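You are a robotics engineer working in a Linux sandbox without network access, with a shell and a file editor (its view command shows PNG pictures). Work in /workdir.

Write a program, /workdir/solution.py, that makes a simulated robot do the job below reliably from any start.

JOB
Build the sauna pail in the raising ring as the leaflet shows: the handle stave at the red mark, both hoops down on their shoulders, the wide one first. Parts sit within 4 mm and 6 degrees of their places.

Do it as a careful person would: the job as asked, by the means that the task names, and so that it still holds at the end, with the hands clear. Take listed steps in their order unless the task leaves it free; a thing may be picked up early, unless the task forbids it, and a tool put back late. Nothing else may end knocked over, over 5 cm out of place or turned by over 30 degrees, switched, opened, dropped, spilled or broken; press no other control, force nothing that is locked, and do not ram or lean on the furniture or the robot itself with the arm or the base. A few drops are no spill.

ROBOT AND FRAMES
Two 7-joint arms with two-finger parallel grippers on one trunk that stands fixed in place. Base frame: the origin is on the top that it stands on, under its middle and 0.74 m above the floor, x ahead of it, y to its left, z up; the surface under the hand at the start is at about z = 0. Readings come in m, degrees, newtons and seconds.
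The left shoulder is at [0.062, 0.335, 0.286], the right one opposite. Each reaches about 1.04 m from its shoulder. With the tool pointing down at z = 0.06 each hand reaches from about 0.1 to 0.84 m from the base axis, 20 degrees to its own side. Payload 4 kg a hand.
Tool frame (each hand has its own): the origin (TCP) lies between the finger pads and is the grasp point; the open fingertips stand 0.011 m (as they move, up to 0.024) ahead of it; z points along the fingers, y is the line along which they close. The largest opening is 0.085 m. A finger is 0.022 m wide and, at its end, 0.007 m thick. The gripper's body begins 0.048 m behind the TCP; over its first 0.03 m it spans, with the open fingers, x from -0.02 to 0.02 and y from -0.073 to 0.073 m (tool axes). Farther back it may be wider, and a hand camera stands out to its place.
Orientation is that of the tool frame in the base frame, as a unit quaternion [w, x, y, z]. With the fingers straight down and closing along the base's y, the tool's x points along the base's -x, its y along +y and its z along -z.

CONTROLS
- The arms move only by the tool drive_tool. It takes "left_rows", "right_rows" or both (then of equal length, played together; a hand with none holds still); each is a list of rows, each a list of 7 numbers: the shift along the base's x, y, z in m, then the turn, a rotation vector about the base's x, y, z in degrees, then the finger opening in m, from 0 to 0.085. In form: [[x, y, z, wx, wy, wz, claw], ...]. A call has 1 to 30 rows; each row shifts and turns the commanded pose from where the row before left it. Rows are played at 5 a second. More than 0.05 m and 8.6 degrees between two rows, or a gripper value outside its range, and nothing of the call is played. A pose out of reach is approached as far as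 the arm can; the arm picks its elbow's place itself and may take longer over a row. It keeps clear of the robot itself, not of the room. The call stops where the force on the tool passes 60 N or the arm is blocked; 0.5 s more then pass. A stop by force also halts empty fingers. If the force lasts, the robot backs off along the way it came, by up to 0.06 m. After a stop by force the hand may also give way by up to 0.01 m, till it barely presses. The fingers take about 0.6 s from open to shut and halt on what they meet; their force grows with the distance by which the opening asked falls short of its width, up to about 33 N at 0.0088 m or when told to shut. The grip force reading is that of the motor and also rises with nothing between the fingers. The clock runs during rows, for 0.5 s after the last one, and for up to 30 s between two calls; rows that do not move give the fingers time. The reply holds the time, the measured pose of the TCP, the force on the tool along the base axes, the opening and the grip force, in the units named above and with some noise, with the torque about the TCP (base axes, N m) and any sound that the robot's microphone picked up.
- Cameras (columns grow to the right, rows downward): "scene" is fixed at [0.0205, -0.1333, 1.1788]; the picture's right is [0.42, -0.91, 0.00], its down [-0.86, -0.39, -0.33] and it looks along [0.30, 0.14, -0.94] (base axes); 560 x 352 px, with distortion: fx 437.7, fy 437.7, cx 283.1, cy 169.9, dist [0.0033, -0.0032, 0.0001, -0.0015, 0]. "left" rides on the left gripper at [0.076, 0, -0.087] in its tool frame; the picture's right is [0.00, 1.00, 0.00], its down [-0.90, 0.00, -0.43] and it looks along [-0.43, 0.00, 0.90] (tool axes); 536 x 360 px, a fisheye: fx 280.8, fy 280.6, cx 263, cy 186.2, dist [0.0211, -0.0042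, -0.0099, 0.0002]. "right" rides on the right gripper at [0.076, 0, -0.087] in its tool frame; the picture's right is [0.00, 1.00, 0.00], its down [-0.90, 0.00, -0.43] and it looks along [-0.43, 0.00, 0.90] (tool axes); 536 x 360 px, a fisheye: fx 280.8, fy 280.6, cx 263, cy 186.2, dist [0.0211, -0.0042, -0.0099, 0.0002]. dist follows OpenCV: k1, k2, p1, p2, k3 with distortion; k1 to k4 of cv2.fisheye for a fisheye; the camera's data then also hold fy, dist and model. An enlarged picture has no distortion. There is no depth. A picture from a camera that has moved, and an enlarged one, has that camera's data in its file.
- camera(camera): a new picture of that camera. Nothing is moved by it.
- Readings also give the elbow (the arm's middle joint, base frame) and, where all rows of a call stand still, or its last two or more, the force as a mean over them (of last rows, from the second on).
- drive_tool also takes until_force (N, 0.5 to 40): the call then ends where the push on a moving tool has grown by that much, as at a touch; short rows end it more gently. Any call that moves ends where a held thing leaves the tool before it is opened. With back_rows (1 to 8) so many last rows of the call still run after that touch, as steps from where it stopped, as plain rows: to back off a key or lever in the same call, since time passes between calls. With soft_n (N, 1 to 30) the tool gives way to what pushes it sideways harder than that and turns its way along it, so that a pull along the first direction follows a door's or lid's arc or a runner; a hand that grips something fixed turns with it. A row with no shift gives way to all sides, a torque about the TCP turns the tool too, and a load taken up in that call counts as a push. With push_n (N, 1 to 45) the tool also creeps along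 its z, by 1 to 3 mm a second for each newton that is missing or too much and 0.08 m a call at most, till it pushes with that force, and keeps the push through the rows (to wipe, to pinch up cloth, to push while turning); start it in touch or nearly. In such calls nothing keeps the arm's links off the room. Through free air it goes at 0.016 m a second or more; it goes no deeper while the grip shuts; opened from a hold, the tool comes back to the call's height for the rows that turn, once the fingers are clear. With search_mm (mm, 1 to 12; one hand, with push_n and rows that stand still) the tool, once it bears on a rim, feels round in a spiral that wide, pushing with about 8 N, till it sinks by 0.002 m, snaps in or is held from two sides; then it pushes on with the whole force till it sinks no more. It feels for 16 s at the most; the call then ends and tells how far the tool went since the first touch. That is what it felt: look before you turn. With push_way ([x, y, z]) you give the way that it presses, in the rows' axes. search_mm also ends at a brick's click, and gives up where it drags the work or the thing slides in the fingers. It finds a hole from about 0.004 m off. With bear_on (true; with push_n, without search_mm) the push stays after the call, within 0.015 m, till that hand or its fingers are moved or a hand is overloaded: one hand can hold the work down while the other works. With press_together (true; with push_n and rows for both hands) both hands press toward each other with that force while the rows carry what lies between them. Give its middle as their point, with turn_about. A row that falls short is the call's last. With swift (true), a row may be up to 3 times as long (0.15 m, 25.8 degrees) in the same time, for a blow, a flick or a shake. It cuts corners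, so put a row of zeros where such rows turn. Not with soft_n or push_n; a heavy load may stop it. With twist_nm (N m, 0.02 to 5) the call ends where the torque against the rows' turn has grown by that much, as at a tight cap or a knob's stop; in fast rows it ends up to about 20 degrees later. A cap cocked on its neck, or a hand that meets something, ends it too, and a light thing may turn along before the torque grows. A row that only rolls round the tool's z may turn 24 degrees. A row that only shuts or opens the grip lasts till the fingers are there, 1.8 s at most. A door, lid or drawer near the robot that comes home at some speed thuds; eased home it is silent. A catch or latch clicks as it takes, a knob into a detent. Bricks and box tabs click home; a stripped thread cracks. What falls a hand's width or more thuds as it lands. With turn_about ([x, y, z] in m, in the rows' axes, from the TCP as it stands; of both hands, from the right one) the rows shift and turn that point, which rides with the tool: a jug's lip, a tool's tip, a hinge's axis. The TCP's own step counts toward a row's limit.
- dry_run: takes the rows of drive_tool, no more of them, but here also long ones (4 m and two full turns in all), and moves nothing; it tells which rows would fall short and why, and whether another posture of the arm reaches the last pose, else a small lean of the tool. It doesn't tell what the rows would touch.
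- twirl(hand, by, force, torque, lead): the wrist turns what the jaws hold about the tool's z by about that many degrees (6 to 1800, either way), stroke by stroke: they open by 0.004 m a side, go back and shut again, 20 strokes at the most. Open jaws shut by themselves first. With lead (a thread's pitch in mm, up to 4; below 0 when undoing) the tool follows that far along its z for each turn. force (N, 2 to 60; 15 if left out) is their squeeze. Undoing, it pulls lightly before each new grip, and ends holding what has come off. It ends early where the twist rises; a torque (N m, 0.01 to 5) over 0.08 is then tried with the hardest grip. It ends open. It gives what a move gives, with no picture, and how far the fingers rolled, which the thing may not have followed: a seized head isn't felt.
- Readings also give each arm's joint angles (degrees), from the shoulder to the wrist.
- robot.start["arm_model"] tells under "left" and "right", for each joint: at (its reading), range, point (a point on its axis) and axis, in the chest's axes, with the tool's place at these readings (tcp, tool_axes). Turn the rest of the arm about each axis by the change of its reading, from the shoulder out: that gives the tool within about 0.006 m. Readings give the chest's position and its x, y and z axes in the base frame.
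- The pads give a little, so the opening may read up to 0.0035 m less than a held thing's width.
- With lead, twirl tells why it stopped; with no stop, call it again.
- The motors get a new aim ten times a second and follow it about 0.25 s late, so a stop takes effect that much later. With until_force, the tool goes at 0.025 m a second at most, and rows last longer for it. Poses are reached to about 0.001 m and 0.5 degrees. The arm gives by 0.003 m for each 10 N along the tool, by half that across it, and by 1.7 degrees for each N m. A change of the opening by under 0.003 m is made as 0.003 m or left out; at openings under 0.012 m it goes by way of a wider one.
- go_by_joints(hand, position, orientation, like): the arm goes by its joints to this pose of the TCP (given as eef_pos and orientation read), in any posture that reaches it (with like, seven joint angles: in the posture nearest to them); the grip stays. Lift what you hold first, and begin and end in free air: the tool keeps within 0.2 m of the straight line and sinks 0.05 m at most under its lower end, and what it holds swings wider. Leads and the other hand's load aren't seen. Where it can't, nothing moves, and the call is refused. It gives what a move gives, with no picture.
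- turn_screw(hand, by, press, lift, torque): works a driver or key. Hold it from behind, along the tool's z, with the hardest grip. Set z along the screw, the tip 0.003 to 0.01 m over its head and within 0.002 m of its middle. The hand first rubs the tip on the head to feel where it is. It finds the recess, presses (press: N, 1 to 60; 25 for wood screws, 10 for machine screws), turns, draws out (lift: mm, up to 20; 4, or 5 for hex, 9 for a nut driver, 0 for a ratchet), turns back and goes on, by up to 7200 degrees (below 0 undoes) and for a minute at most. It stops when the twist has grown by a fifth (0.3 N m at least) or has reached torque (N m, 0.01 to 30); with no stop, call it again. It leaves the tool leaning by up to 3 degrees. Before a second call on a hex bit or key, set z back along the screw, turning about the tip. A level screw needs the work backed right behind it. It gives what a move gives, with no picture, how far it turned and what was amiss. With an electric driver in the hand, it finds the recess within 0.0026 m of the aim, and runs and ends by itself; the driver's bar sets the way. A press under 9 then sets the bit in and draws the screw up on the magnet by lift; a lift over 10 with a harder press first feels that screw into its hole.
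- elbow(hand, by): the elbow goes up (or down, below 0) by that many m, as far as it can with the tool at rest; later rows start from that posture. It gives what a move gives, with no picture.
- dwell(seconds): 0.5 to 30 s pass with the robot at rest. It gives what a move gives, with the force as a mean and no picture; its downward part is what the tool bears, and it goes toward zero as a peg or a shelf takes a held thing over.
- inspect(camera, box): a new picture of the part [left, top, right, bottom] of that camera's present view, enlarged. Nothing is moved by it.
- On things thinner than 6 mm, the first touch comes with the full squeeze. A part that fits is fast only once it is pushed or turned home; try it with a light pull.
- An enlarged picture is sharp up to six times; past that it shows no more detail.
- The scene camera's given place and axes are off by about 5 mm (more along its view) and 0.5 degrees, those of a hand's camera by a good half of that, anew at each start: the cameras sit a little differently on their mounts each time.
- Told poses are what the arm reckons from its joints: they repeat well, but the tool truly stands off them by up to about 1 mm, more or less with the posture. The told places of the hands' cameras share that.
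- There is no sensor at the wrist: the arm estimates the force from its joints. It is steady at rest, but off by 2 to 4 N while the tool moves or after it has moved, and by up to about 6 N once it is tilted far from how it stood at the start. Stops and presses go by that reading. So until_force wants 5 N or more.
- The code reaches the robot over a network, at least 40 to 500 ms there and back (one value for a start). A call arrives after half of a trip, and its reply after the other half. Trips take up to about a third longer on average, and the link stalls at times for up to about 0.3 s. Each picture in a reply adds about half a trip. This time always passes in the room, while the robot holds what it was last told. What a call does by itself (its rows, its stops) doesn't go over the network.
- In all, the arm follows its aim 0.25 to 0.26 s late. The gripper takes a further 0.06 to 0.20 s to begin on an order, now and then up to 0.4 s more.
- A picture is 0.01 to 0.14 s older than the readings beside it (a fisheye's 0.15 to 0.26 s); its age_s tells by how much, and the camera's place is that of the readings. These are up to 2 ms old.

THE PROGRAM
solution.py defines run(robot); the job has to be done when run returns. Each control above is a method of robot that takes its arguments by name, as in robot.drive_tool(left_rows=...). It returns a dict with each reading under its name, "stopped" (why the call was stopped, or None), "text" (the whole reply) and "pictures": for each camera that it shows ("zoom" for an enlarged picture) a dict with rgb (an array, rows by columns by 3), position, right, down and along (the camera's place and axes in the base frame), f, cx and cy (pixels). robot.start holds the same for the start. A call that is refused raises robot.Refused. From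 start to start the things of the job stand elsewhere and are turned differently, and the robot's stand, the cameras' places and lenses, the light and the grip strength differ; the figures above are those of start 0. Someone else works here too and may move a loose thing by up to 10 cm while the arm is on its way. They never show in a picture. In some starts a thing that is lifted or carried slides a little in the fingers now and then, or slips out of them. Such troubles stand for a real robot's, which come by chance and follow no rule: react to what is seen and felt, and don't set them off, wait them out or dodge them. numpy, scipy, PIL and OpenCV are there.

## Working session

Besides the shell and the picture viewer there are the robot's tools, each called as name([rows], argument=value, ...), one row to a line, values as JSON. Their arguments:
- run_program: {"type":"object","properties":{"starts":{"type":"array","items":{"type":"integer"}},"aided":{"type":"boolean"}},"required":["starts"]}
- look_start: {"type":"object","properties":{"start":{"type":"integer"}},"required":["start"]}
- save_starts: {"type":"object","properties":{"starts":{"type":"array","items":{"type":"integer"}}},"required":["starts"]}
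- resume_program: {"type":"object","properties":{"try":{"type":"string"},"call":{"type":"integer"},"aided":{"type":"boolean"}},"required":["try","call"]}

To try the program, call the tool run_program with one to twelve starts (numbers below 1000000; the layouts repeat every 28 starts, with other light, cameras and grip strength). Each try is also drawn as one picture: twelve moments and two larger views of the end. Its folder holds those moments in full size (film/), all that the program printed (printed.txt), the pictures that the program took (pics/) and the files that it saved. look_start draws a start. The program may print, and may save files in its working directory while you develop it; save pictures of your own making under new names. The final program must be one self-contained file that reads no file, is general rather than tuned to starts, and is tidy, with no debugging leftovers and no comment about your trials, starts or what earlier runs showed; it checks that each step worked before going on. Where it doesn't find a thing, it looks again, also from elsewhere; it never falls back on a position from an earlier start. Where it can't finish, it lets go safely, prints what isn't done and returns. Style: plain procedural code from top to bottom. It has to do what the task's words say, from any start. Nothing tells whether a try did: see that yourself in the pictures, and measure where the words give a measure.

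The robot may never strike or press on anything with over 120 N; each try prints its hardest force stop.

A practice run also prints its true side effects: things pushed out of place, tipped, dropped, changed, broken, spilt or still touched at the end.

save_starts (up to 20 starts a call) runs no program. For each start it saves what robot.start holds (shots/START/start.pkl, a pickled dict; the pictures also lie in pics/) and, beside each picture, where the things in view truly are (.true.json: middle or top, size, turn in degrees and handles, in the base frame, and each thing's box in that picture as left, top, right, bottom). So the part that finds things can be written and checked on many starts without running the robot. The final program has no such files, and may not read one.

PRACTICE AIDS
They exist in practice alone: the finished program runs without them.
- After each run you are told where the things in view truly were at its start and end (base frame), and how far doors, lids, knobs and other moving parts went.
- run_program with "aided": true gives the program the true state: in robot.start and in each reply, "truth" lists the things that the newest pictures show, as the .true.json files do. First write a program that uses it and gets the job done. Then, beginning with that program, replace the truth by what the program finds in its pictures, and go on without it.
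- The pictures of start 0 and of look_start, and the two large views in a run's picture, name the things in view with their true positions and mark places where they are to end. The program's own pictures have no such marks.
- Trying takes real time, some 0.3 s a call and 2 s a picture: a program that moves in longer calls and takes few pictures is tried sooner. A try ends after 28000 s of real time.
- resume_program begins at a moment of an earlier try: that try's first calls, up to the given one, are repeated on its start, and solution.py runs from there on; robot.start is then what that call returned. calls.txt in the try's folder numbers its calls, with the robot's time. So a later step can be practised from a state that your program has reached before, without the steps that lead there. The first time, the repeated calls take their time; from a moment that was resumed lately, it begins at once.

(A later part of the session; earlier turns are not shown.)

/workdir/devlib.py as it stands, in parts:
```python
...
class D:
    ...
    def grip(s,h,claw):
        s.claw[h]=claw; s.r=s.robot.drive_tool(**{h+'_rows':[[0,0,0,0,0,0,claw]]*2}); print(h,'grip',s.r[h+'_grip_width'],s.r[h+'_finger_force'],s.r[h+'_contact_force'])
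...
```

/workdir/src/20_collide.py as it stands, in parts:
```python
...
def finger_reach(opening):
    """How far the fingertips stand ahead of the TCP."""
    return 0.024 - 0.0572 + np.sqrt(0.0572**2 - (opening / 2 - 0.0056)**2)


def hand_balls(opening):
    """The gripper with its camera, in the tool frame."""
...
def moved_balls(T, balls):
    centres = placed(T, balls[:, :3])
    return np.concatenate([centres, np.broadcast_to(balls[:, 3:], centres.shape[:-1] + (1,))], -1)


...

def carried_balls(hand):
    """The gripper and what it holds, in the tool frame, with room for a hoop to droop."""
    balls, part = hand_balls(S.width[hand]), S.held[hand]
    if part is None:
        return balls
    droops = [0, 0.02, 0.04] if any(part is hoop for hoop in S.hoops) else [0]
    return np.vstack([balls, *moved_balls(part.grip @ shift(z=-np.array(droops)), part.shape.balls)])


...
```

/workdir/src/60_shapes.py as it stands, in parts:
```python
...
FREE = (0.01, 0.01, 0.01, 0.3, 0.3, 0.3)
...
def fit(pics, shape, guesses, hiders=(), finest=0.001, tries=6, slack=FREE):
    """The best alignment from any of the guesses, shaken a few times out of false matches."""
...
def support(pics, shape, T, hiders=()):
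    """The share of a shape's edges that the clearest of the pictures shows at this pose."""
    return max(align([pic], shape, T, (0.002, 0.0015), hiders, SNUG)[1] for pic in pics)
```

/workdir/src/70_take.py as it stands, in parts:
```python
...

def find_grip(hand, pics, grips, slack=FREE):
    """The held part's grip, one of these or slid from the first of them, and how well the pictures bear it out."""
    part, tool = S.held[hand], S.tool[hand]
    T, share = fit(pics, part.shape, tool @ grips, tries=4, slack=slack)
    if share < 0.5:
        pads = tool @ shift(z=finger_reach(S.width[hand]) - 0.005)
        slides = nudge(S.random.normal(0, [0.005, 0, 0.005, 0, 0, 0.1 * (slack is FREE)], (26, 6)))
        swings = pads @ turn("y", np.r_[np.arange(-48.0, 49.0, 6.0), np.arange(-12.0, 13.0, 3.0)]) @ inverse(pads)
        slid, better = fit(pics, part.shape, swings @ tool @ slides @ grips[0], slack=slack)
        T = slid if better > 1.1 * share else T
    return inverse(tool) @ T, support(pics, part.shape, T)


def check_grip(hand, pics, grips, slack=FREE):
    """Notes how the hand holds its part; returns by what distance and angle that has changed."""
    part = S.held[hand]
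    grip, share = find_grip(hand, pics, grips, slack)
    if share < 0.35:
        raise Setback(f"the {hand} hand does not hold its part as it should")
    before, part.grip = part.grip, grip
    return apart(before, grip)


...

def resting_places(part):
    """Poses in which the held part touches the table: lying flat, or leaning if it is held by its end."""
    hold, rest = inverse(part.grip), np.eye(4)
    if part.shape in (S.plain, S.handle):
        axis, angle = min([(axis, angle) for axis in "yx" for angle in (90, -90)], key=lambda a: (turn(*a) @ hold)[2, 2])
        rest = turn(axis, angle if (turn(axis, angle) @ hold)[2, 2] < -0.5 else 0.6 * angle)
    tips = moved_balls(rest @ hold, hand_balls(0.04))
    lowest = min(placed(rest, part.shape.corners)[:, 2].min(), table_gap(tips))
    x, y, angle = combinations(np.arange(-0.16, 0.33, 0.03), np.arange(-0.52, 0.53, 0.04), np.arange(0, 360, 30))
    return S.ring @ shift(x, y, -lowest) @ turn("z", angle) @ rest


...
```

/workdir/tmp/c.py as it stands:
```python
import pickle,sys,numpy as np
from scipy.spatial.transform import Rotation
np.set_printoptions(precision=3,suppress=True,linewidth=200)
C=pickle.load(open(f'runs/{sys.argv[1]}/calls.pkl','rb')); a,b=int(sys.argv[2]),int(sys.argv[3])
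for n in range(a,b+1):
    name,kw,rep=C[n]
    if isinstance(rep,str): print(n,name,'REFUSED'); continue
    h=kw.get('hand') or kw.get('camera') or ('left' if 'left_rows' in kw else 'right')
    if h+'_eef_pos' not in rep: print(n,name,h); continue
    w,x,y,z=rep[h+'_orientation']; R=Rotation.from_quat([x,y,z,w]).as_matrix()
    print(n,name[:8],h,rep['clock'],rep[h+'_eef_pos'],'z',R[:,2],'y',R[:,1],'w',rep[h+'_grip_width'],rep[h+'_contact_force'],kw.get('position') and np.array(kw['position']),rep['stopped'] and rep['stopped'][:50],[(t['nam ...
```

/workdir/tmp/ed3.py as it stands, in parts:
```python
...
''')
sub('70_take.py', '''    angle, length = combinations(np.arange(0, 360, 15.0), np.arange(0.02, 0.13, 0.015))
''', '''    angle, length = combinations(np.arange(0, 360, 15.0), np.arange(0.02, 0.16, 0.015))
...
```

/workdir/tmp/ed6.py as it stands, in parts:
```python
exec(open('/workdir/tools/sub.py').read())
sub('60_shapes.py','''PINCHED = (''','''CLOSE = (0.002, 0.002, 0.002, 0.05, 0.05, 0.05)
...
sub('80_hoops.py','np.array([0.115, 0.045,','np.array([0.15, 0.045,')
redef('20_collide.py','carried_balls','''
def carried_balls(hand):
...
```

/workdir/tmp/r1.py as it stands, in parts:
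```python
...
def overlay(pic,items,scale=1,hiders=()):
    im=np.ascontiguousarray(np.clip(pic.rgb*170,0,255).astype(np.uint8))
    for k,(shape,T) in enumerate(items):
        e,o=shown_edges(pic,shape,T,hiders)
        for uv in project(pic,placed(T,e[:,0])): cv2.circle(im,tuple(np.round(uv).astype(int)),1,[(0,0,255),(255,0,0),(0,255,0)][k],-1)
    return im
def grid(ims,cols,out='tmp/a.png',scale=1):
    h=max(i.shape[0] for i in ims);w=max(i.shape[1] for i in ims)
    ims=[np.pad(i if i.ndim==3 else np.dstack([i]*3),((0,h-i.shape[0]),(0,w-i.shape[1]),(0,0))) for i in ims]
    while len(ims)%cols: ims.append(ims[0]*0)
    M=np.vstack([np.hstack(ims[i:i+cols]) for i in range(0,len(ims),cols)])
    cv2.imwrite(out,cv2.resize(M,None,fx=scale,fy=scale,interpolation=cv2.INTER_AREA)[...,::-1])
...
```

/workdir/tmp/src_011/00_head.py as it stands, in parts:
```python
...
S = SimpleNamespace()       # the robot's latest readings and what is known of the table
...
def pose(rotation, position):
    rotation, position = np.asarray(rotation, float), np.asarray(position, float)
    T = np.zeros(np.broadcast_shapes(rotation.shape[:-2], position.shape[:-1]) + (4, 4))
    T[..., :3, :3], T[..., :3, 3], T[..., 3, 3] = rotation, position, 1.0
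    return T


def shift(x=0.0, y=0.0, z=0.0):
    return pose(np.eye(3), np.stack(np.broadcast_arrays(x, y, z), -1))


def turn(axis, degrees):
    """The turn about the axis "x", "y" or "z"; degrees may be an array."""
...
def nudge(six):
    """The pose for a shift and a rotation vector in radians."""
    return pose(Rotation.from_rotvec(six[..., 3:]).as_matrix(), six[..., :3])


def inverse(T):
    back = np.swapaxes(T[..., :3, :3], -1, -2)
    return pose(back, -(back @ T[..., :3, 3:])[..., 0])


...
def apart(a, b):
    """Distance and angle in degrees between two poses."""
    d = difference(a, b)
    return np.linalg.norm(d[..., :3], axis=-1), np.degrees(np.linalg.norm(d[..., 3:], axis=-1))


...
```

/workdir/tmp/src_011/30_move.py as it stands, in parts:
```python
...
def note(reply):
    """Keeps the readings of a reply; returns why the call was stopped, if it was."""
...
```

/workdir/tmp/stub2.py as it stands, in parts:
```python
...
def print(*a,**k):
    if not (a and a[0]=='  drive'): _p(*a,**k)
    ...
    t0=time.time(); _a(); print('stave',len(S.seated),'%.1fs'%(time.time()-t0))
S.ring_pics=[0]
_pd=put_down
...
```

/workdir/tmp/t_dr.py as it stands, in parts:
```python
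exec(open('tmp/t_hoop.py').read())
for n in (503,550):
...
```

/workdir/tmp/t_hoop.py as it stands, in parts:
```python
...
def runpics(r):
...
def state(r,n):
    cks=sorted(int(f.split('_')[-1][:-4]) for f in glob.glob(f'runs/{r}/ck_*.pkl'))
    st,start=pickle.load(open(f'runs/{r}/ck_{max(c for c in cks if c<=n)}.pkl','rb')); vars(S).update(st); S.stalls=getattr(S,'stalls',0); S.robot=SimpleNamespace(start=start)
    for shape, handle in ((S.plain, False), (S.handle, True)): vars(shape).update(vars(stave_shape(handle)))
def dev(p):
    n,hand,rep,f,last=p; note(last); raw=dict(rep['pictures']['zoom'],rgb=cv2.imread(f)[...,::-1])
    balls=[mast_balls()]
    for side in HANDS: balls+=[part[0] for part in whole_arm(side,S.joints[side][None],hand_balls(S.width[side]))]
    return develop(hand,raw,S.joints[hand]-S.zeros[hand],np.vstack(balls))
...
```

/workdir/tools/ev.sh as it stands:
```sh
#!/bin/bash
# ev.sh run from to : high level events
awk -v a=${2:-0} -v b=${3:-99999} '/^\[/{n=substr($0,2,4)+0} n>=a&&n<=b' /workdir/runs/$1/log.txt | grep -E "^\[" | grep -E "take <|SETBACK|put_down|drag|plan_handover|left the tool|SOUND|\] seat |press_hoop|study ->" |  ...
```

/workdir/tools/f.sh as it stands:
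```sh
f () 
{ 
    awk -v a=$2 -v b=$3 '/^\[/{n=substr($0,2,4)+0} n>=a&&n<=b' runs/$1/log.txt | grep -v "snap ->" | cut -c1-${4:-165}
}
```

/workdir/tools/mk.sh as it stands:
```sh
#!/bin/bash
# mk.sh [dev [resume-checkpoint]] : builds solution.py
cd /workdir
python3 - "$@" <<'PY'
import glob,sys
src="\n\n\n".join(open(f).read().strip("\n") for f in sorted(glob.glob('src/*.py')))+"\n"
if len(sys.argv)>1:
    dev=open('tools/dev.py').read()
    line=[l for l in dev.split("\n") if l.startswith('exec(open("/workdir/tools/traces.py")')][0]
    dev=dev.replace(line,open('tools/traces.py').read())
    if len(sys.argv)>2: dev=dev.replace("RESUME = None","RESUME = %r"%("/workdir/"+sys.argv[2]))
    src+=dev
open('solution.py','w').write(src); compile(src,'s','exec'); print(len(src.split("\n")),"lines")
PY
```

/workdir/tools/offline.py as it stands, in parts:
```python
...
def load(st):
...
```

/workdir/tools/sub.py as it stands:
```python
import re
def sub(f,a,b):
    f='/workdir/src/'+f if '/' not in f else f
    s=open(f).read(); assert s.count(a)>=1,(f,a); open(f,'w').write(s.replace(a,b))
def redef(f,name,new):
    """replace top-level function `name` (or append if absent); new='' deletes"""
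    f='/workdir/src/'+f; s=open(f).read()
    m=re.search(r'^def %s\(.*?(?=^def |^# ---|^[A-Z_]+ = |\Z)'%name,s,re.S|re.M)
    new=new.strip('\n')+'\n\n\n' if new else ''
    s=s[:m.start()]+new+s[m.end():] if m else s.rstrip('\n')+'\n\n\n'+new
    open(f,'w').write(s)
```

```bash
cd /workdir && export OMP_NUM_THREADS=1; cat > tmp/mv.py <<'E'
exec(open('tmp/t_hoop.py').read())
ims=[]
for spec in sys.argv[2:]:
    r,a,b=spec.split(':')
    for p in runpics(r):
        if int(a)<=p[0]<=int(b):
            im=cv2.imread(p[3])[...,::-1].copy(); im=cv2.resize(im,(320,320*im.shape[0]//im.shape[1])); cv2.putText(im,'%s %d %s'%(r[-2:],p[0],p[1][0]),(5,20),0,0.6,(0,255,255),2); ims.append(im)
grid(ims,int(sys.argv[1]))
E
python3 tmp/mv.py 4 011_start33:485:489 011_start33:534:542 011_start35:594:598 011_start66:446:455 011_start66:528:540;  . tools/f.sh; f 011_start33 489 500; f 011_start33 542 550; f 011_start35 598 608; f 011_start66 436 460;  f 011_start66 528 540
```

```text
[ 489 1551.5]   check_grip left [pic,pic] array
[ 489 1551.5]     !!SETBACK in check_grip the left hand does not hold its part as it should
[ 489 1551.5] free_hands
[ 490 1551.5]   drive l [0. 0. 0.] [0. 0. 0.] claw 0.0  F [1.4, 0.0, -1.0] w 0.0035 
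[ 490 1554.9]   put_down left
[ 493 1568.8]     drive l [ -30.5  -11.  -141.7] [-1.4  3.  -2.2] claw 0.0 {'until_force': 7} F [8.6, 1.0, 0.7] w 0.0055 stopped in row 11 (left hand): the force on 
[ 494 1571.7]     drive l [0. 0. 0.] [0. 0. 0.] claw 0.0215  F [1.8, -0.4, 1.5] w 0.022 
[ 495 1574.8]     drive l [-1.9 -0.3 40. ] [0. 0. 0.] claw 0.0215 {'until_force': 20} F [1.9, -0.3, 0.6] w 0.022 
[ 495 1577.0] survey
[ 542 1807.4]   check_grip right [pic,pic,pic,pic] array
[ 542 1807.4]     !!SETBACK in check_grip the right hand does not hold its part as it should
[ 542 1807.4] free_hands
[ 543 1807.4]   drive r [0. 0. 0.] [0. 0. 0.] claw 0.0  F [-0.7, 0.4, -2.5] w 0.0043 
[ 543 1812.0]   put_down right
[ 548 1830.7]     drive r [  -0.5   -0.1 -149.8] [-0.3  0.  -0.1] claw 0.0 {'until_force': 7} F [0.1, 0.5, -2.4] w 0.0035 
[ 549 1837.6]     drive r [0. 0. 0.] [0. 0. 0.] claw 0.0223  F [0.4, 0.2, -1.7] w 0.022 
[ 550 1838.9]     drive r [13.1  3.9 37.6] [0. 0. 0.] claw 0.0223 {'until_force': 20} F [1.7, 0.0, -2.2] w 0.022 
[ 598 1834.8]   check_grip left [pic,pic] array
[ 598 1834.8]     !!SETBACK in check_grip the left hand does not hold its part as it should
[ 598 1834.8] free_hands
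[ 599 1834.8]   drive l [0. 0. 0.] [0. 0. 0.] claw 0.0  F [-0.4, 1.5, -3.1] w 0.0032 
[ 599 1838.1]   put_down left
[ 603 1849.6]     drive l [  -0.3    0.  -149.7] [-0.1  0.1 -0.1] claw 0.0 {'until_force': 7} F [0.0, 2.4, 1.8] w 0.0028 
[ 604 1856.2]     drive l [0. 0. 0.] [0. 0. 0.] claw 0.0212  F [1.2, 3.0, 0.1] w 0.0207 
[ 605 1857.6]     drive l [-0.2  0.  40. ] [0. 0. 0.] claw 0.0212 {'until_force': 20} F [-0.1, 1.8, -2.4] w 0.0207 
[ 606 1860.0]     drive l [ 0.   0.  85.1] [0. 0. 0.] claw 0.0212 {'until_force': 25} F [0.4, 1.6, -2.6] w 0.0207 
[ 606 1864.2] survey
[ 437 1279.3]   REFUSED go_by_joints it found no way there; nothing moved
[ 439 1280.7]   REFUSED go_by_joints it found no way there; nothing moved
[ 440 1280.7]   REFUSED go_by_joints it found no way there; nothing moved
[ 441 1280.7]   REFUSED go_by_joints it found no way there; nothing moved
[ 442 1280.7]   REFUSED go_by_joints it found no way there; nothing moved
[ 443 1280.7]   REFUSED go_by_joints it found no way there; nothing moved
[ 444 1280.7]   REFUSED go_by_joints it found no way there; nothing moved
[ 445 1280.7]   REFUSED go_by_joints it found no way there; nothing moved
[ 446 1280.7]   REFUSED go_by_joints it found no way there; nothing moved
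[ 455 1303.4]   check_grip left [pic,pic,pic,pic] array
[ 455 1303.4]     !!SETBACK in check_grip the left hand does not hold its part as it should
[ 455 1303.4] free_hands
[ 456 1303.4]   drive l [0. 0. 0.] [0. 0. 0.] claw 0.0  F [2.0, -2.0, -1.0] w 0.0093 
[ 456 1306.7]   put_down left
[ 459 1315.0]     drive l [   0.     0.  -149.7] [-0.4 -0.1 -0.1] claw 0.0 {'until_force': 7} F [1.9, -1.6, -0.3] w 0.0093 stopped in row 27 (left hand): the force o
[ 460 1321.2]     drive l [0. 0. 0.] [0. 0. 0.] claw 0.027299999999999998  F [2.3, -1.9, -0.6] w 0.0273 
[ 528 1583.2]   stands <handle [0.386 0.04  0.07 ] z1.00> [pic,pic]
[ 528 1583.2]     stands 0 0.65 [ 0.7 -0.2  0.1 -0.2  0.   0.1]
[ 528 1583.2]   stands -> True truth handle stave [2. 0. 1.] tilt 0 (mine 4) (0.1s)
[ 528 1583.2]   stands <stave [0.376 0.076 0.07 ] z1.00> [pic,pic]
[ 528 1583.2]     stands 1 0.66 [ 0.8 -0.9  0.5 -0.5  0.7  0.2]
[ 528 1583.2]   stands -> True truth pail stave [ 1. -0.  1.] tilt 0 (mine 4) (0.0s)
[ 528 1583.2]   stands <stave [0.347 0.101 0.07 ] z1.00> [pic,pic]
[ 528 1583.2]     stands 2 0.67 [ 0.5  0.   0.2 -0.1  1.2 -1.4]
[ 528 1583.2]   stands -> True truth pail stave [-0.  1.  1.] tilt 0 (mine 4) (0.0s)
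[ 528 1583.2]   stands <stave [0.31  0.106 0.07 ] z1.00> [pic,pic]
[ 528 1583.2]     stands 3 0.47 [ 3.1 -0.3  0.3  0.2 -1.7  0.4]
[ 528 1583.2]   stands -> True truth pail stave [0. 1. 1.] tilt 0 (mine 4) (0.0s)
[ 528 1583.2]   stands <stave [0.276 0.091 0.07 ] z1.00> [pic,pic]
[ 528 1583.2]     stands 4 0.32 [ 2.5 -1.1 -1.4 -2.2 -0.9 -8.4]
[ 528 1583.2]   stands -> True truth pail stave [0. 0. 1.] tilt 0 (mine 4) (0.0s)
[ 528 1583.2]   stands <stave [0.255 0.059 0.07 ] z1.00> [pic,pic]
[ 528 1583.2]     stands 5 0.54 [-0.3  1.   1.   2.1  1.   0.3]
[ 528 1583.2]   stands -> True truth pail stave [-0.  1.  1.] tilt 0 (mine 4) (0.0s)
[ 528 1583.2]   stands <stave [0.255 0.021 0.07 ] z1.00> [pic,pic]
[ 528 1583.2]     stands 6 0.60 [ 0.2 -0.5 -0.2 -0.4  0.4 -0.2]
[ 528 1583.2]   stands -> True truth pail stave [-0.  1.  1.] tilt 0 (mine 4) (0.0s)
[ 528 1583.2]   stands <stave [ 0.276 -0.01   0.07 ] z1.00> [pic,pic]
[ 528 1583.2]     stands 7 0.55 [ 0.7  0.  -0.  -0.2  0.5  0.3]
[ 528 1583.2]   stands -> True truth pail stave [-1. -1.  1.] tilt 0 (mine 4) (0.0s)
[ 528 1583.2]   stands <stave [ 0.31  -0.026  0.07 ] z1.00> [pic,pic]
[ 528 1583.2]     stands 8 0.58 [ 0.7  0.1 -0.2 -0.2  0.8 -1.8]
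[ 528 1583.2]   stands -> True truth pail stave [ 0. -1.  1.] tilt 0 (mine 4) (0.0s)
[ 528 1583.2]   stands <stave [ 0.347 -0.021  0.07 ] z1.00> [pic,pic]
[ 528 1583.2]     stands 9 0.52 [ 4.   0.1  0.   0.1 -1.9 -0.5]
[ 528 1583.2]   stands -> True truth pail stave [ 1. -1.  1.] tilt 0 (mine 4) (0.0s)
[ 528 1583.2]   stands <stave [0.376 0.004 0.07 ] z1.00> [pic,pic]
[ 528 1583.2]     stands 10 0.55 [ 1.  -0.7  0.1 -0.   0.5  0.4]
[ 528 1583.2]   stands -> True truth pail stave [ 0. -1.  1.] tilt 0 (mine 4) (0.0s)
[ 528 1583.2] take_hoop <part [0.51  0.364 0.011] z1.00>
[ 533 1606.0]   hoop share 0.593238378511448
[ 533 1606.0]   take <part [0.51  0.363 0.011] z1.00> <plan left open 0.026 cost -0.8 > [pic,pic]
[ 535 1609.4]     drive l [0. 0. 0.] [0. 0. 0.] claw 0.026  F [1.5, -0.6, -0.7] w 0.0257 
[ 537 1610.4]     drive l [   0.1    0.2 -101. ] [-0.   0.1  0.1] claw 0.026 {'until_force': 15} F [0.4, -0.8, -0.2] w 0.0257 
[ 538 1615.9]     drive l [ -0.7   0.5 -34.9] [ 0.1 -0.   0.1] claw 0.026 {'until_force': 15} F [1.7, -0.1, -0.1] w 0.0257 
[ 539 1618.0]     drive l [0. 0. 0.] [0. 0. 0.] claw 0.0  F [1.8, -0.3, 0.1] w 0.0 
[ 540 1619.4]     drive l [  0.    0.  141.7] [0. 0. 0.] claw 0.0 {'until_force': 25} F [1.7, -0.9, -1.6] w 0.0 
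[ 540 1625.9]     !!SETBACK in take the left hand did not lift its part
[ 540 1625.9] free_hands
```

View /workdir/tmp/a.png

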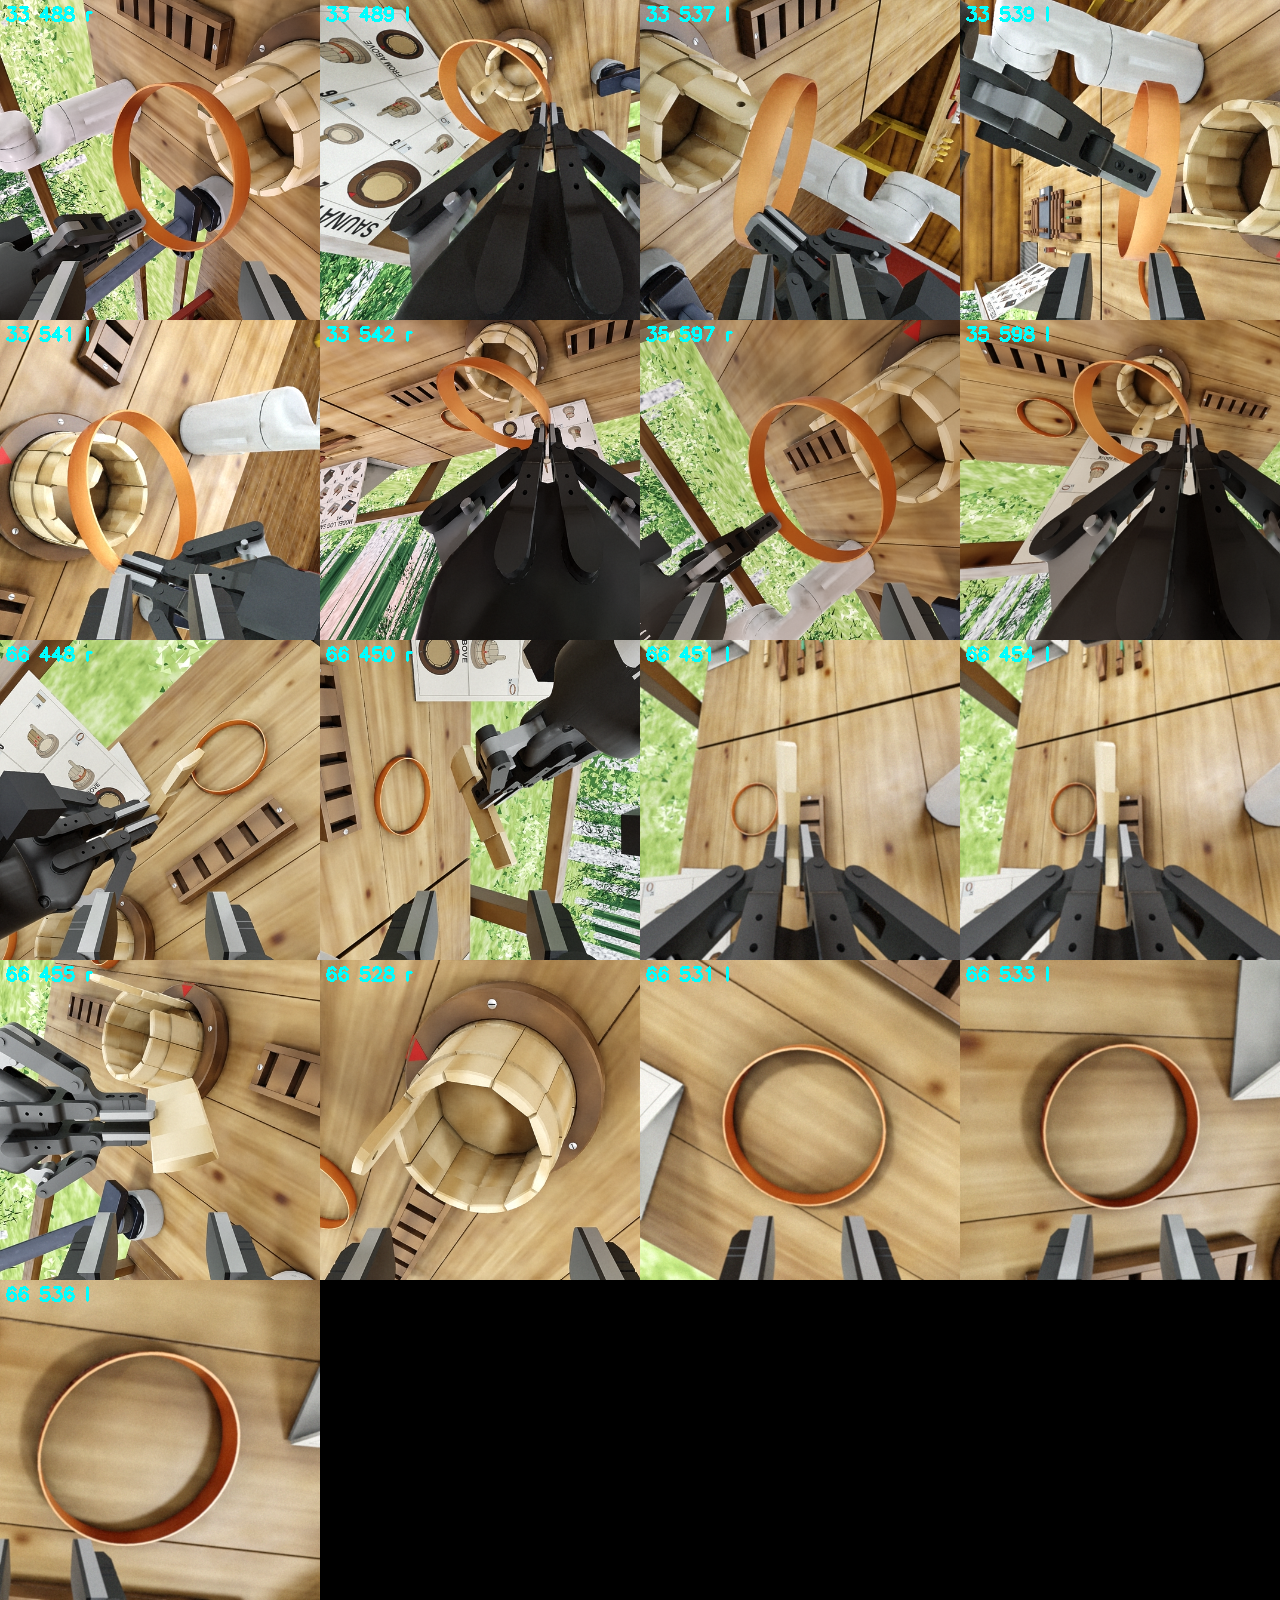

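```bash
cd /workdir && export OMP_NUM_THREADS=1; python3 tmp/c.py 011_start33 482 490 wide | cut -c1-220; python3 tmp/c.py 011_start33 531 543 wide| cut -c1-220; python3 tmp/c.py 011_start35 592 599 wide| cut -c1-220; python3 tmp/c.py 011_start66 536 545 wide| cut -c1-220; . tools/f.sh;  f 011_start66 540 560 | grep -v "^      <"
```

```text
482 drive_to left 1531.2 [0.432, 0.1458, 0.0388] z [ 0.009  0.005 -1.   ] y [-0.26  -0.966 -0.007] w 0.0255 [1.0, 0.4, 1.0] None None [('wide hoop', array([0.451, 0.22 , 0.011]), 0)]
483 drive_to left 1532.7 [0.4319, 0.1457, 0.0389] z [ 0.009  0.005 -1.   ] y [-0.26  -0.966 -0.007] w 0.0029 [0.1, 0.3, 1.1] None None [('wide hoop', array([0.451, 0.22 , 0.011]), 0)]
484 drive_to left 1539.2 [0.4318, 0.1457, 0.1809] z [ 0.008  0.001 -1.   ] y [-0.262 -0.965 -0.003] w 0.0035 [1.3, 0.4, -1.5] None None [('wide hoop', array([0.45 , 0.217, 0.14 ]), 10)]
485 go_by_jo left 1541.0 [0.3541, 0.0358, 0.2528] z [-0.041  0.013 -0.999] y [-0.874 -0.485  0.03 ] w 0.0035 [1.5, 0.7, -1.5] [0.354 0.036 0.253] None [('wide hoop', array([0.416, 0.073, 0.208]), 13)]
486 go_by_jo left 1543.4 [0.2168, -0.0917, 0.2815] z [-0.097  0.021 -0.995] y [-0.96   0.26   0.099] w 0.0035 [1.5, 0.0, -0.9] [ 0.216 -0.092  0.282] None [('wide hoop', array([ 0.283, -0.109,  0.231]), 18)]
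487 go_by_jo right 1551.5 [0.3866, -0.2478, 0.3495] z [-0.439  0.715 -0.544] y [ 0.008 -0.602 -0.798] w 0.0623 [1.8, -0.2, -3.0] [ 0.387 -0.248  0.349] None [('wide hoop', array([ 0.283, -0.109,  0.23 ]), 18)]
488 inspect right
489 inspect left
490 drive_to left 1554.9 [0.2167, -0.0918, 0.2815] z [-0.097  0.024 -0.995] y [-0.96  0.26  0.1 ] w 0.0035 [1.4, 0.0, -1.0] None None [('wide hoop', array([ 0.283, -0.109,  0.23 ]), 18)]
531 drive_to right 1765.5 [0.2722, -0.3235, 0.0656] z [-0.031 -0.361 -0.932] y [ 0.83  -0.529  0.177] w 0.0264 [-0.7, -0.6, -0.7] None None [('wide hoop', array([ 0.21 , -0.293,  0.025]), 10)]
532 drive_to right 1766.8 [0.2721, -0.3235, 0.0657] z [-0.03  -0.363 -0.931] y [ 0.83  -0.528  0.179] w 0.0035 [-1.5, 0.4, -1.1] None None [('wide hoop', array([ 0.209, -0.292,  0.025]), 10)]
533 drive_to right 1773.3 [0.2729, -0.3237, 0.2083] z [-0.028 -0.364 -0.931] y [ 0.829 -0.529  0.182] w 0.0043 [1.0, 0.6, -3.0] None None [('wide hoop', array([ 0.216, -0.296,  0.15 ]), 25)]
534 go_by_jo right 1776.1 [0.2651, -0.1941, 0.2497] z [ 0.167 -0.186 -0.968] y [0.939 0.33  0.099] w 0.0043 [0.3, 1.6, -2.8] [ 0.265 -0.194  0.249] None [('wide hoop', array([ 0.203, -0.219,  0.196]), 21)]
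535 go_by_jo right 1778.4 [0.2926, -0.0394, 0.2804] z [ 0.353  0.011 -0.936] y [0.249 0.963 0.106] w 0.0043 [-0.5, 0.2, -2.8] [ 0.293 -0.04   0.281] None [('wide hoop', array([ 0.284, -0.106,  0.226]), 21)]
536 go_by_jo left 1786.6 [0.3826, 0.0257, 0.3497] z [-0.438 -0.716 -0.543] y [ 0.004 -0.606  0.796] w 0.022 [2.2, -0.9, 3.3] [0.383 0.026 0.35 ] None [('wide hoop', array([ 0.284, -0.106,  0.226]), 21)]
537 inspect left
538 go_by_jo left 1796.7 [0.3592, 0.0535, 0.3269] z [-0.447 -0.802 -0.397] y [-0.003  0.445 -0.896] w 0.022 [2.3, -1.3, 3.7] [0.36  0.054 0.327] None [('wide hoop', array([ 0.284, -0.106,  0.226]), 21)]
539 inspect left
540 go_by_jo left 1807.4 [0.3812, -0.0263, 0.3962] z [-0.454 -0.485 -0.747] y [-0.683 -0.349  0.641] w 0.022 [1.0, -0.4, 2.5] [ 0.381 -0.027  0.397] None [('wide hoop', array([ 0.284, -0.106,  0.226]), 21)]
541 inspect left
542 inspect right
543 drive_to right 1812.0 [0.2928, -0.0399, 0.2806] z [ 0.353  0.013 -0.935] y [0.248 0.963 0.107] w 0.0043 [-0.7, 0.4, -2.5] None None [('wide hoop', array([ 0.284, -0.106,  0.226]), 21)]
592 drive_to left 1817.8 [0.4728, 0.3017, 0.0384] z [-0.01   0.006 -1.   ] y [-0.992 -0.128  0.009] w 0.0037 [-0.1, -0.3, -0.9] None None [('wide hoop', array([0.549, 0.313, 0.011]), 0)]
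593 drive_to left 1824.2 [0.473, 0.3017, 0.1807] z [-0.009  0.008 -1.   ] y [-0.992 -0.127  0.008] w 0.0037 [0.2, 0.3, -2.9] None None [('wide hoop', array([0.548, 0.313, 0.15 ]), 3)]
594 go_by_jo left 1826.8 [0.3649, 0.1011, 0.277] z [-0.017  0.093 -0.996] y [-0.738  0.671  0.075] w 0.0032 [0.4, 1.2, -2.4] [0.365 0.102 0.277] None [('wide hoop', array([0.421, 0.054, 0.237]), 10)]
595 go_by_jo left 1828.4 [0.3136, 0.0078, 0.2794] z [-0.019  0.104 -0.994] y [-0.251  0.962  0.106] w 0.0032 [1.3, 1.1, -3.1] [0.314 0.008 0.28 ] None [('wide hoop', array([ 0.332, -0.058,  0.23 ]), 16)]
596 go_by_jo right 1834.8 [0.3242, -0.2299, 0.3539] z [ 0.109  0.815 -0.569] y [-0.49  -0.454 -0.744] w 0.0616 [-1.6, -2.9, -0.1] [ 0.324 -0.23   0.354] None [('wide hoop', array([ 0.333, -0.059,  0.23 ]), 16)]
597 inspect right
598 inspect left
599 drive_to left 1838.1 [0.3147, 0.0079, 0.2796] z [-0.02   0.104 -0.994] y [-0.253  0.962  0.106] w 0.0032 [-0.4, 1.5, -3.1] None None [('wide hoop', array([ 0.333, -0.058,  0.23 ]), 16)]
536 inspect left
537 drive_to left 1615.9 [0.5008, 0.4378, 0.0739] z [-0.008  0.006 -1.   ] y [ 0.122 -0.993 -0.006] w 0.0257 [0.4, -0.8, -0.2] None None [('wide hoop', array([0.584, 0.366, 0.011]), 0)]
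538 drive_to left 1618.0 [0.5, 0.439, 0.039] z [-0.008  0.006 -1.   ] y [ 0.122 -0.993 -0.006] w 0.0257 [1.7, -0.1, -0.1] None None [('wide hoop', array([0.584, 0.366, 0.011]), 0)]
539 drive_to left 1619.4 [0.4997, 0.439, 0.0387] z [-0.008  0.007 -1.   ] y [ 0.122 -0.993 -0.008] w 0.0 [1.8, -0.3, 0.1] None None [('wide hoop', array([0.584, 0.366, 0.011]), 0)]
540 drive_to left 1625.9 [0.4998, 0.4393, 0.1815] z [-0.006  0.008 -1.   ] y [ 0.122 -0.993 -0.008] w 0.0 [1.7, -0.9, -1.6] None None [('wide hoop', array([0.584, 0.366, 0.011]), 0)]
541 drive_to left 1627.0 [0.4997, 0.4392, 0.1811] z [-0.008  0.007 -1.   ] y [ 0.122 -0.993 -0.008] w 0.0 [2.0, -0.8, -1.7] None None [('wide hoop', array([0.584, 0.366, 0.011]), 0)]
542 drive_to left 1628.4 [0.4997, 0.4392, 0.1811] z [-0.008  0.007 -1.   ] y [ 0.122 -0.993 -0.008] w 0.026 [1.8, -0.7, -1.8] None None [('wide hoop', array([0.584, 0.366, 0.011]), 0)]
543 go_by_jo left 1632.7 [0.1312, 0.395, 0.4779] z [ 0.449  0.086 -0.889] y [ 0.825 -0.423  0.376] w 0.026 [3.0, -0.2, -1.8] [0.131 0.395 0.478] None [('wide hoop', array([0.584, 0.366, 0.011]), 0)]
544 inspect left
545 go_by_jo left 1637.3 [0.2786, 0.1684, 0.4857] z [ 0.262  0.22  -0.94 ] y [-0.487 -0.81  -0.326] w 0.026 [2.7, -1.0, -2.8] [0.279 0.168 0.485] None [('wide hoop', array([0.584, 0.366, 0.011]), 0)]
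[ 540 1619.4]     drive l [  0.    0.  141.7] [0. 0. 0.] claw 0.0 {'until_force': 25} F [1.7, -0.9, -1.6] w 0.0 
[ 540 1625.9]     !!SETBACK in take the left hand did not lift its part
[ 540 1625.9] free_hands
[ 541 1625.9]   drive l [0. 0. 0.] [0. 0. 0.] claw 0.0  F [2.0, -0.8, -1.7] w 0.0 
[ 542 1627.0]   drive l [0. 0. 0.] [0. 0. 0.] claw 0.026  F [1.8, -0.7, -1.8] w 0.026 
[ 542 1628.4] survey
[ 555 1662.1] survey -> 
[ 555 1662.1] CHECKPOINT seated 11 hoops 0
[ 555 1662.1] find_on_pail <part [0.584 0.366 0.012] z1.00> 0.0420
```

```bash
cd /workdir && export OMP_NUM_THREADS=1; python3 - <<'E'
exec(open('tools/sub.py').read())
redef('70_take.py','find_grip','''
def find_grip(hand, pics, grips, slack=FREE):
    """The held part's grip, one of these or slid from the first of them, and how well the pictures bear it out."""
    part, tool = S.held[hand], S.tool[hand]
    T, share = fit(pics, part.shape, tool @ grips, tries=4, slack=slack)
    if share < 0.5:
        pads = tool @ shift(z=finger_reach(S.width[hand]) - 0.005)
        swings = [*turn("y", np.r_[-72.0:73.0:6.0, -12.0:13.0:3.0]), *turn("x", np.r_[-36.0:37.0:4.0] * (slack is FREE))]
        spread = np.array([0.005, 0, 0.005, 0, 0, 0.1 * (slack is FREE)]) * (0.2 if is_hoop(part) else 1)
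        slides = nudge(S.random.normal(0, spread, (len(swings), 6)))
        slid, better = fit(pics, part.shape, pads @ swings @ inverse(pads) @ tool @ slides @ grips[0], slack=slack)
        T = slid if better > 1.1 * share else T
    return inverse(tool) @ T, support(pics, part.shape, T)
''')
sub('20_collide.py','if any(part is hoop for hoop in S.hoops) else','if is_hoop(part) else')
sub('20_collide.py','def carried_balls(hand):','''def is_hoop(part):
    return any(part is hoop for hoop in S.hoops)


def carried_balls(hand):''')
E
cat > tmp/t_gr.py <<'E'
exec(open('tmp/t_hoop.py').read())
ims=[]
for r,hand,close,a,b in [('011_start33','left',483,488,489),('011_start33','right',532,537,542),('011_start35','left',592,597,598),('011_start60','left',0,0,0)][:3]:
    C=pickle.load(open(f'runs/{r}/calls.pkl','rb')); P=runpics(r); state(r,close)
    hoop=S.hoops[0]; note(C[close][2]); t=[t for t in C[close][2]['truth'] if t['name']=='wide hoop'][0]
    hoop.pose[:3,3]=t['centre']; hoop.grip=inverse(S.tool[hand])@hoop.pose; S.held[hand]=hoop
    pics=[dev(p) for p in P if a<=p[0]<=b]
    t=[t for t in C[b-2][2]['truth'] if t['name']=='wide hoop'][0]
    for use in (pics[:1],pics[-1:],pics):
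        t0=time.time(); g,sh=find_grip(hand,use,hoop.grip[None]); T=S.tool[hand]@g
        print(r,len(use),'%.2f'%sh,apart(hoop.grip,g),(T[:3,3]-t['centre']).round(4),np.degrees(np.arccos(T[2,2])).round(),t['tilt'],'%.1fs'%(time.time()-t0))
    ims+=[cv2.resize(overlay(q,[(hoop.shape,T)],2),(400,400)) for q in (pics[0],pics[-1])]
grid(ims,3)
E
python3 tmp/t_gr.py
```

```text
011_start33 1 0.79 (np.float64(0.016261428995204247), np.float64(11.274556310707409)) [ 0.0003 -0.0001 -0.0002] 18.0 18 1.2s
011_start33 1 0.69 (np.float64(0.01631200954226406), np.float64(13.085773007689735)) [-0.0005 -0.0006 -0.    ] 18.0 18 1.0s
011_start33 2 0.80 (np.float64(0.016503136750848482), np.float64(13.147876585900272)) [ 0.     -0.0003 -0.0004] 18.0 18 2.1s
011_start33 1 0.79 (np.float64(0.021876205582641167), np.float64(16.15936680530869)) [ 0.0007 -0.0008 -0.0012] 21.0 21 1.0s
011_start33 1 0.65 (np.float64(0.020767036486431887), np.float64(16.417695559846088)) [ 0.0013 -0.0019 -0.0003] 21.0 21 1.0s
011_start33 4 0.79 (np.float64(0.022127470161127913), np.float64(17.562370149088014)) [ 0.0005 -0.0012 -0.0016] 21.0 21 3.8s
011_start35 1 0.75 (np.float64(0.01688152687541808), np.float64(10.66912568306148)) [ 0.0002  0.0002 -0.0012] 16.0 16 1.1s
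011_start35 1 0.70 (np.float64(0.01677442700579304), np.float64(10.940430693172697)) [ 0.001   0.0004 -0.0011] 16.0 16 0.9s
011_start35 2 0.75 (np.float64(0.016987948527899078), np.float64(10.074329555179958)) [ 0.0005  0.0004 -0.0013] 16.0 16 2.0s
```

```bash
cd /workdir && export OMP_NUM_THREADS=1; sed -i 's/S.stalls=getattr(S,.stalls.,0);/S.stalls=getattr(S,"stalls",0); S.begun=st.get("begun",len(S.seated));/' tmp/t_hoop.py; sed -i 's/^identify=.*/measure=lambda pics,s,*a:SimpleNamespace(pose=s.pose,share=0.9)\nstands=lambda *a:True\nfind_grip=lambda hand,pics,grips,*a:(grips[0],0.9)/' tmp/stub2.py; ls runs/011_start37/ck_* | head -3; ls runs/011_start37/ | grep ck_ | sort -t_ -k2 -n | head -2; timeout 500 python3 tmp/stub2.py 011_start37 40 2>&1 | tail -22; sed -n '495,505p' runs/011_start41/calls.txt | cut -c1-150; grep -c REFUSED runs/011_start41/log.txt; sed -n '568,576p' runs/011_start60/calls.txt | cut -c1-150
```

```text
runs/011_start37/ck_116.pkl
runs/011_start37/ck_143.pkl
runs/011_start37/ck_169.pkl
ck_37.pkl
ck_79.pkl
put_down left 1 [6, 6] [ 0.3204 -0.06  ] [0.3132 0.069  0.0071] [[-1.     0.     0.   ]
 [ 0.017 -0.     0.04 ]]
Setback: there is no free place to put a part down
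put_down left 1 [6, 6] [ 0.3204 -0.06  ] [0.3132 0.069  0.0071] [[-1.     0.     0.   ]
 [ 0.017 -0.     0.04 ]]
Setback: there is no free place to put a part down
put_down left 1 [6, 6] [ 0.3204 -0.06  ] [0.3132 0.069  0.0071] [[-1.     0.     0.   ]
 [ 0.017 -0.     0.04 ]]
Setback: there is no free place to put a part down
put_down left 1 [6, 6] [ 0.3204 -0.06  ] [0.3132 0.069  0.0071] [[-1.     0.     0.   ]
 [ 0.017 -0.     0.04 ]]
Setback: there is no free place to put a part down
put_down left 1 [6, 6] [ 0.3204 -0.06  ] [0.3132 0.069  0.0071] [[-1.     0.     0.   ]
 [ 0.017 -0.     0.04 ]]
Setback: there is no free place to put a part down
put_down left 1 [6, 6] [ 0.3204 -0.06  ] [0.3132 0.069  0.0071] [[-1.     0.     0.   ]
 [ 0.017 -0.     0.04 ]]
Setback: there is no free place to put a part down
put_down left 1 [6, 6] [ 0.3204 -0.06  ] [0.3132 0.069  0.0071] [[-1.     0.     0.   ]
 [ 0.017 -0.     0.04 ]]
Setback: there is no free place to put a part down
1 0 16 22.703580141067505
495 1590.8 s drive_tool
496 1591.4 s inspect
497 1592.1 s inspect
498 1597.8 s go_by_joints
499 1600.2 s go_by_joints
500 1602.8 s go_by_joints
501 1603.4 s inspect
502 1613.6 s go_by_joints
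503 1614.1 s inspect
504 1621.9 s go_by_joints
505 1629.0 s go_by_joints
4
568 1662.2 s inspect
569 1665.3 s go_by_joints
570 1670.4 s go_by_joints
571 1670.8 s inspect
572 1676.3 s go_by_joints
573 1682.1 s go_by_joints
574 1682.4 s inspect
575 1688.3 s go_by_joints
576 1699.5 s go_by_joints
```

```bash
cd /workdir && export OMP_NUM_THREADS=1; python3 - <<'E'
exec(open('tools/sub.py').read())
sub('70_take.py','def resting_places(part):','def resting_places(hand):')
sub('70_take.py','''    hold, rest = inverse(part.grip), np.eye(4)
    if part.shape in (S.plain, S.handle):''','''    part = S.held[hand]
    hold, rest = inverse(part.grip), np.eye(4)
    if not is_hoop(part):''')
sub('70_take.py','tips = moved_balls(rest @ hold, hand_balls(0.04))','tips = moved_balls(rest @ hold, hand_balls(S.width[hand]))')
sub('70_take.py','resting_places(part)','resting_places(hand)')
E
timeout 500 python3 tmp/stub2.py 011_start37 40 2>&1 | tail -22; grep -c REFUSED runs/011_start60/log.txt; grep "CHECKPOINT\|SETBACK\|slip_over\|take_hoop" runs/011_start60/log.txt | awk '{n=substr($0,2,4)+0} n>480&&n<660' | cut -c1-140
```

```text
Setback: no stave for the next place is to be seen
survey
Setback: no stave for the next place is to be seen
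survey
Setback: no stave for the next place is to be seen
survey
Setback: no stave for the next place is to be seen
survey
Setback: no stave for the next place is to be seen
survey
Setback: no stave for the next place is to be seen
survey
Setback: no stave for the next place is to be seen
survey
Setback: no stave for the next place is to be seen
survey
Setback: no stave for the next place is to be seen
survey
Setback: no stave for the next place is to be seen
survey
Setback: no stave for the next place is to be seen
1 0 16 11.136264562606812
21
[ 533 1451.4] CHECKPOINT seated 11 hoops 0
[ 541 1476.6] take_hoop <part [0.482 0.441 0.013] z1.00>
[ 554 1521.0] slip_over left
[ 557 1531.5]   !!SETBACK in slip_over the left arm was stopped: stopped (left hand): the held thing left the tool; the commanded pose is no
[ 572 1569.8] CHECKPOINT seated 11 hoops 0
[ 598 1699.5]   !!SETBACK in check_pail a stave does not stand in its place
[ 620 1774.8] CHECKPOINT seated 5 hoops 0
[ 620 1774.8]   !!SETBACK in next_stave no stave for the next place is to be seen
[ 642 1868.9] CHECKPOINT seated 5 hoops 0
[ 642 1868.9]   !!SETBACK in next_stave no stave for the next place is to be seen
```

```bash
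cd /workdir && export OMP_NUM_THREADS=1; sed -i 's/^S.ring_pics=\[0\]/S.ring_pics=[0]\ncheck_pail=lambda:S.loose/' tmp/stub2.py; timeout 500 python3 tmp/stub2.py 011_start37 40 2>&1 | tail -22; tools/ev.sh 011_start37 70 125; tools/mk.sh dev runs/011_start41/ck_501.pkl
```

```text
stave 1 5.4s
put_down left 1 [6, 6] [ 0.3204 -0.06  ] [0.3132 0.069  0.0071] [[-1.     0.     0.   ]
 [ 0.017 -0.     0.04 ]]
 at [0.1904 0.0599 0.0072]
stave 1 4.5s
survey
stave 2 1.1s
stave 3 1.5s
stave 4 1.6s
stave 5 1.8s
stave 6 6.6s
stave 7 5.0s
stave 8 5.5s
stave 9 4.4s
stave 10 5.5s
stave 11 2.5s
11 2 0 46.499483585357666
[ 84 281.7] study -> <stave [0.313 0.069 0.007] z-0.02> 0.78 truth pail stave [-1. 0. -1.] tilt 87 (mine 91) (1.3s)
[ 84 281.7] take <stave [0.313 0.069 0.007] z-0.02> <plan left open 0.043 cost 5.9 > 
[ 91 305.1] plan_handover -> True (0.3s)
[ 103 330.5] seat right
[ 122 382.3] study -> <stave [ 0.336 -0.347 0.068] z1.00> 0.57 truth pail stave [-1. -0. -2.] tilt 0 (mine 5) (2.0s)
[ 122 382.3] take <stave [ 0.336 -0.347 0.068] z1.00> <plan right open 0.026 cost 0.7 direct> 
2257 lines
```

resume_program(try="011_start41", call=495, aided=true)

```text
start 41: the program ran to its end; ended at 2310 s after 232 calls; force stops 0; side effects: none; picture: runs/012_start41/film.png
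truly, at the start (base frame, m): handle stave middle [0.239, 0.559, 0.033], turned 176.0 degrees; pail stave middle [0.028, 0.483, 0.007], turned 45.0 degrees; pail stave middle [0.235, 0.5, 0.066], turned 90.0 degrees; pail stave middle [0.235, 0.454, 0.066], turned 90.0 degrees; pail stave middle [0.141, 0.44, 0.007], turned 178.0 degrees; pail stave middle [0.208, 0.317, 0.006], turned -173.0 degrees; pail stave middle [0.308, 0.016, 0.007], turned -86.0 degrees; pail stave middle [0.095, -0.057, 0.007], turned 140.0 degrees; pail stave middle [0.235, -0.097, 0.066], turned -90.0 degrees; pail stave middle [0.168, -0.163, 0.007], turned -125.0 degrees; pail stave middle [0.359, -0.207, 0.006], turned -176.0 degrees; wide hoop middle [0.374, 0.537, 0.011], turned -82.0 degrees; narrow hoop middle [0.38, -0.11, 0.007], turned -90.0 degrees; leaflet middle [0.549, 0.19, 0.133], turned -90.0 degrees
truly, at the end (base frame, m): handle stave middle [0.286, 0.189, 0.106], turned -1.0 degrees; pail stave middle [0.21, 0.124, 0.07], turned -98.0 degrees; pail stave middle [0.277, 0.226, 0.07], turned 32.0 degrees; pail stave middle [0.211, 0.256, 0.07], turned 98.0 degrees; pail stave middle [0.155, 0.172, 0.07], turned -164.0 degrees; pail stave middle [0.247, 0.129, 0.07], turned -66.0 degrees; pail stave middle [0.177, 0.241, 0.07], turned 131.0 degrees; pail stave middle [0.276, 0.153, 0.07], turned -33.0 degrees; pail stave middle [0.248, 0.251, 0.07], turned 65.0 degrees; pail stave middle [0.175, 0.14, 0.07], turned -131.0 degrees; pail stave middle [0.156, 0.21, 0.07], turned 163.0 degrees; wide hoop middle [0.219, 0.191, 0.053], turned -130.0 degrees; narrow hoop middle [0.22, 0.19, 0.103], turned 22.0 degrees; gable middle [0.315, -0.675, 0.028], turned -90.0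 degrees
seated 11 hoops 2 setbacks 0 clock 2310.2 calls 733
```

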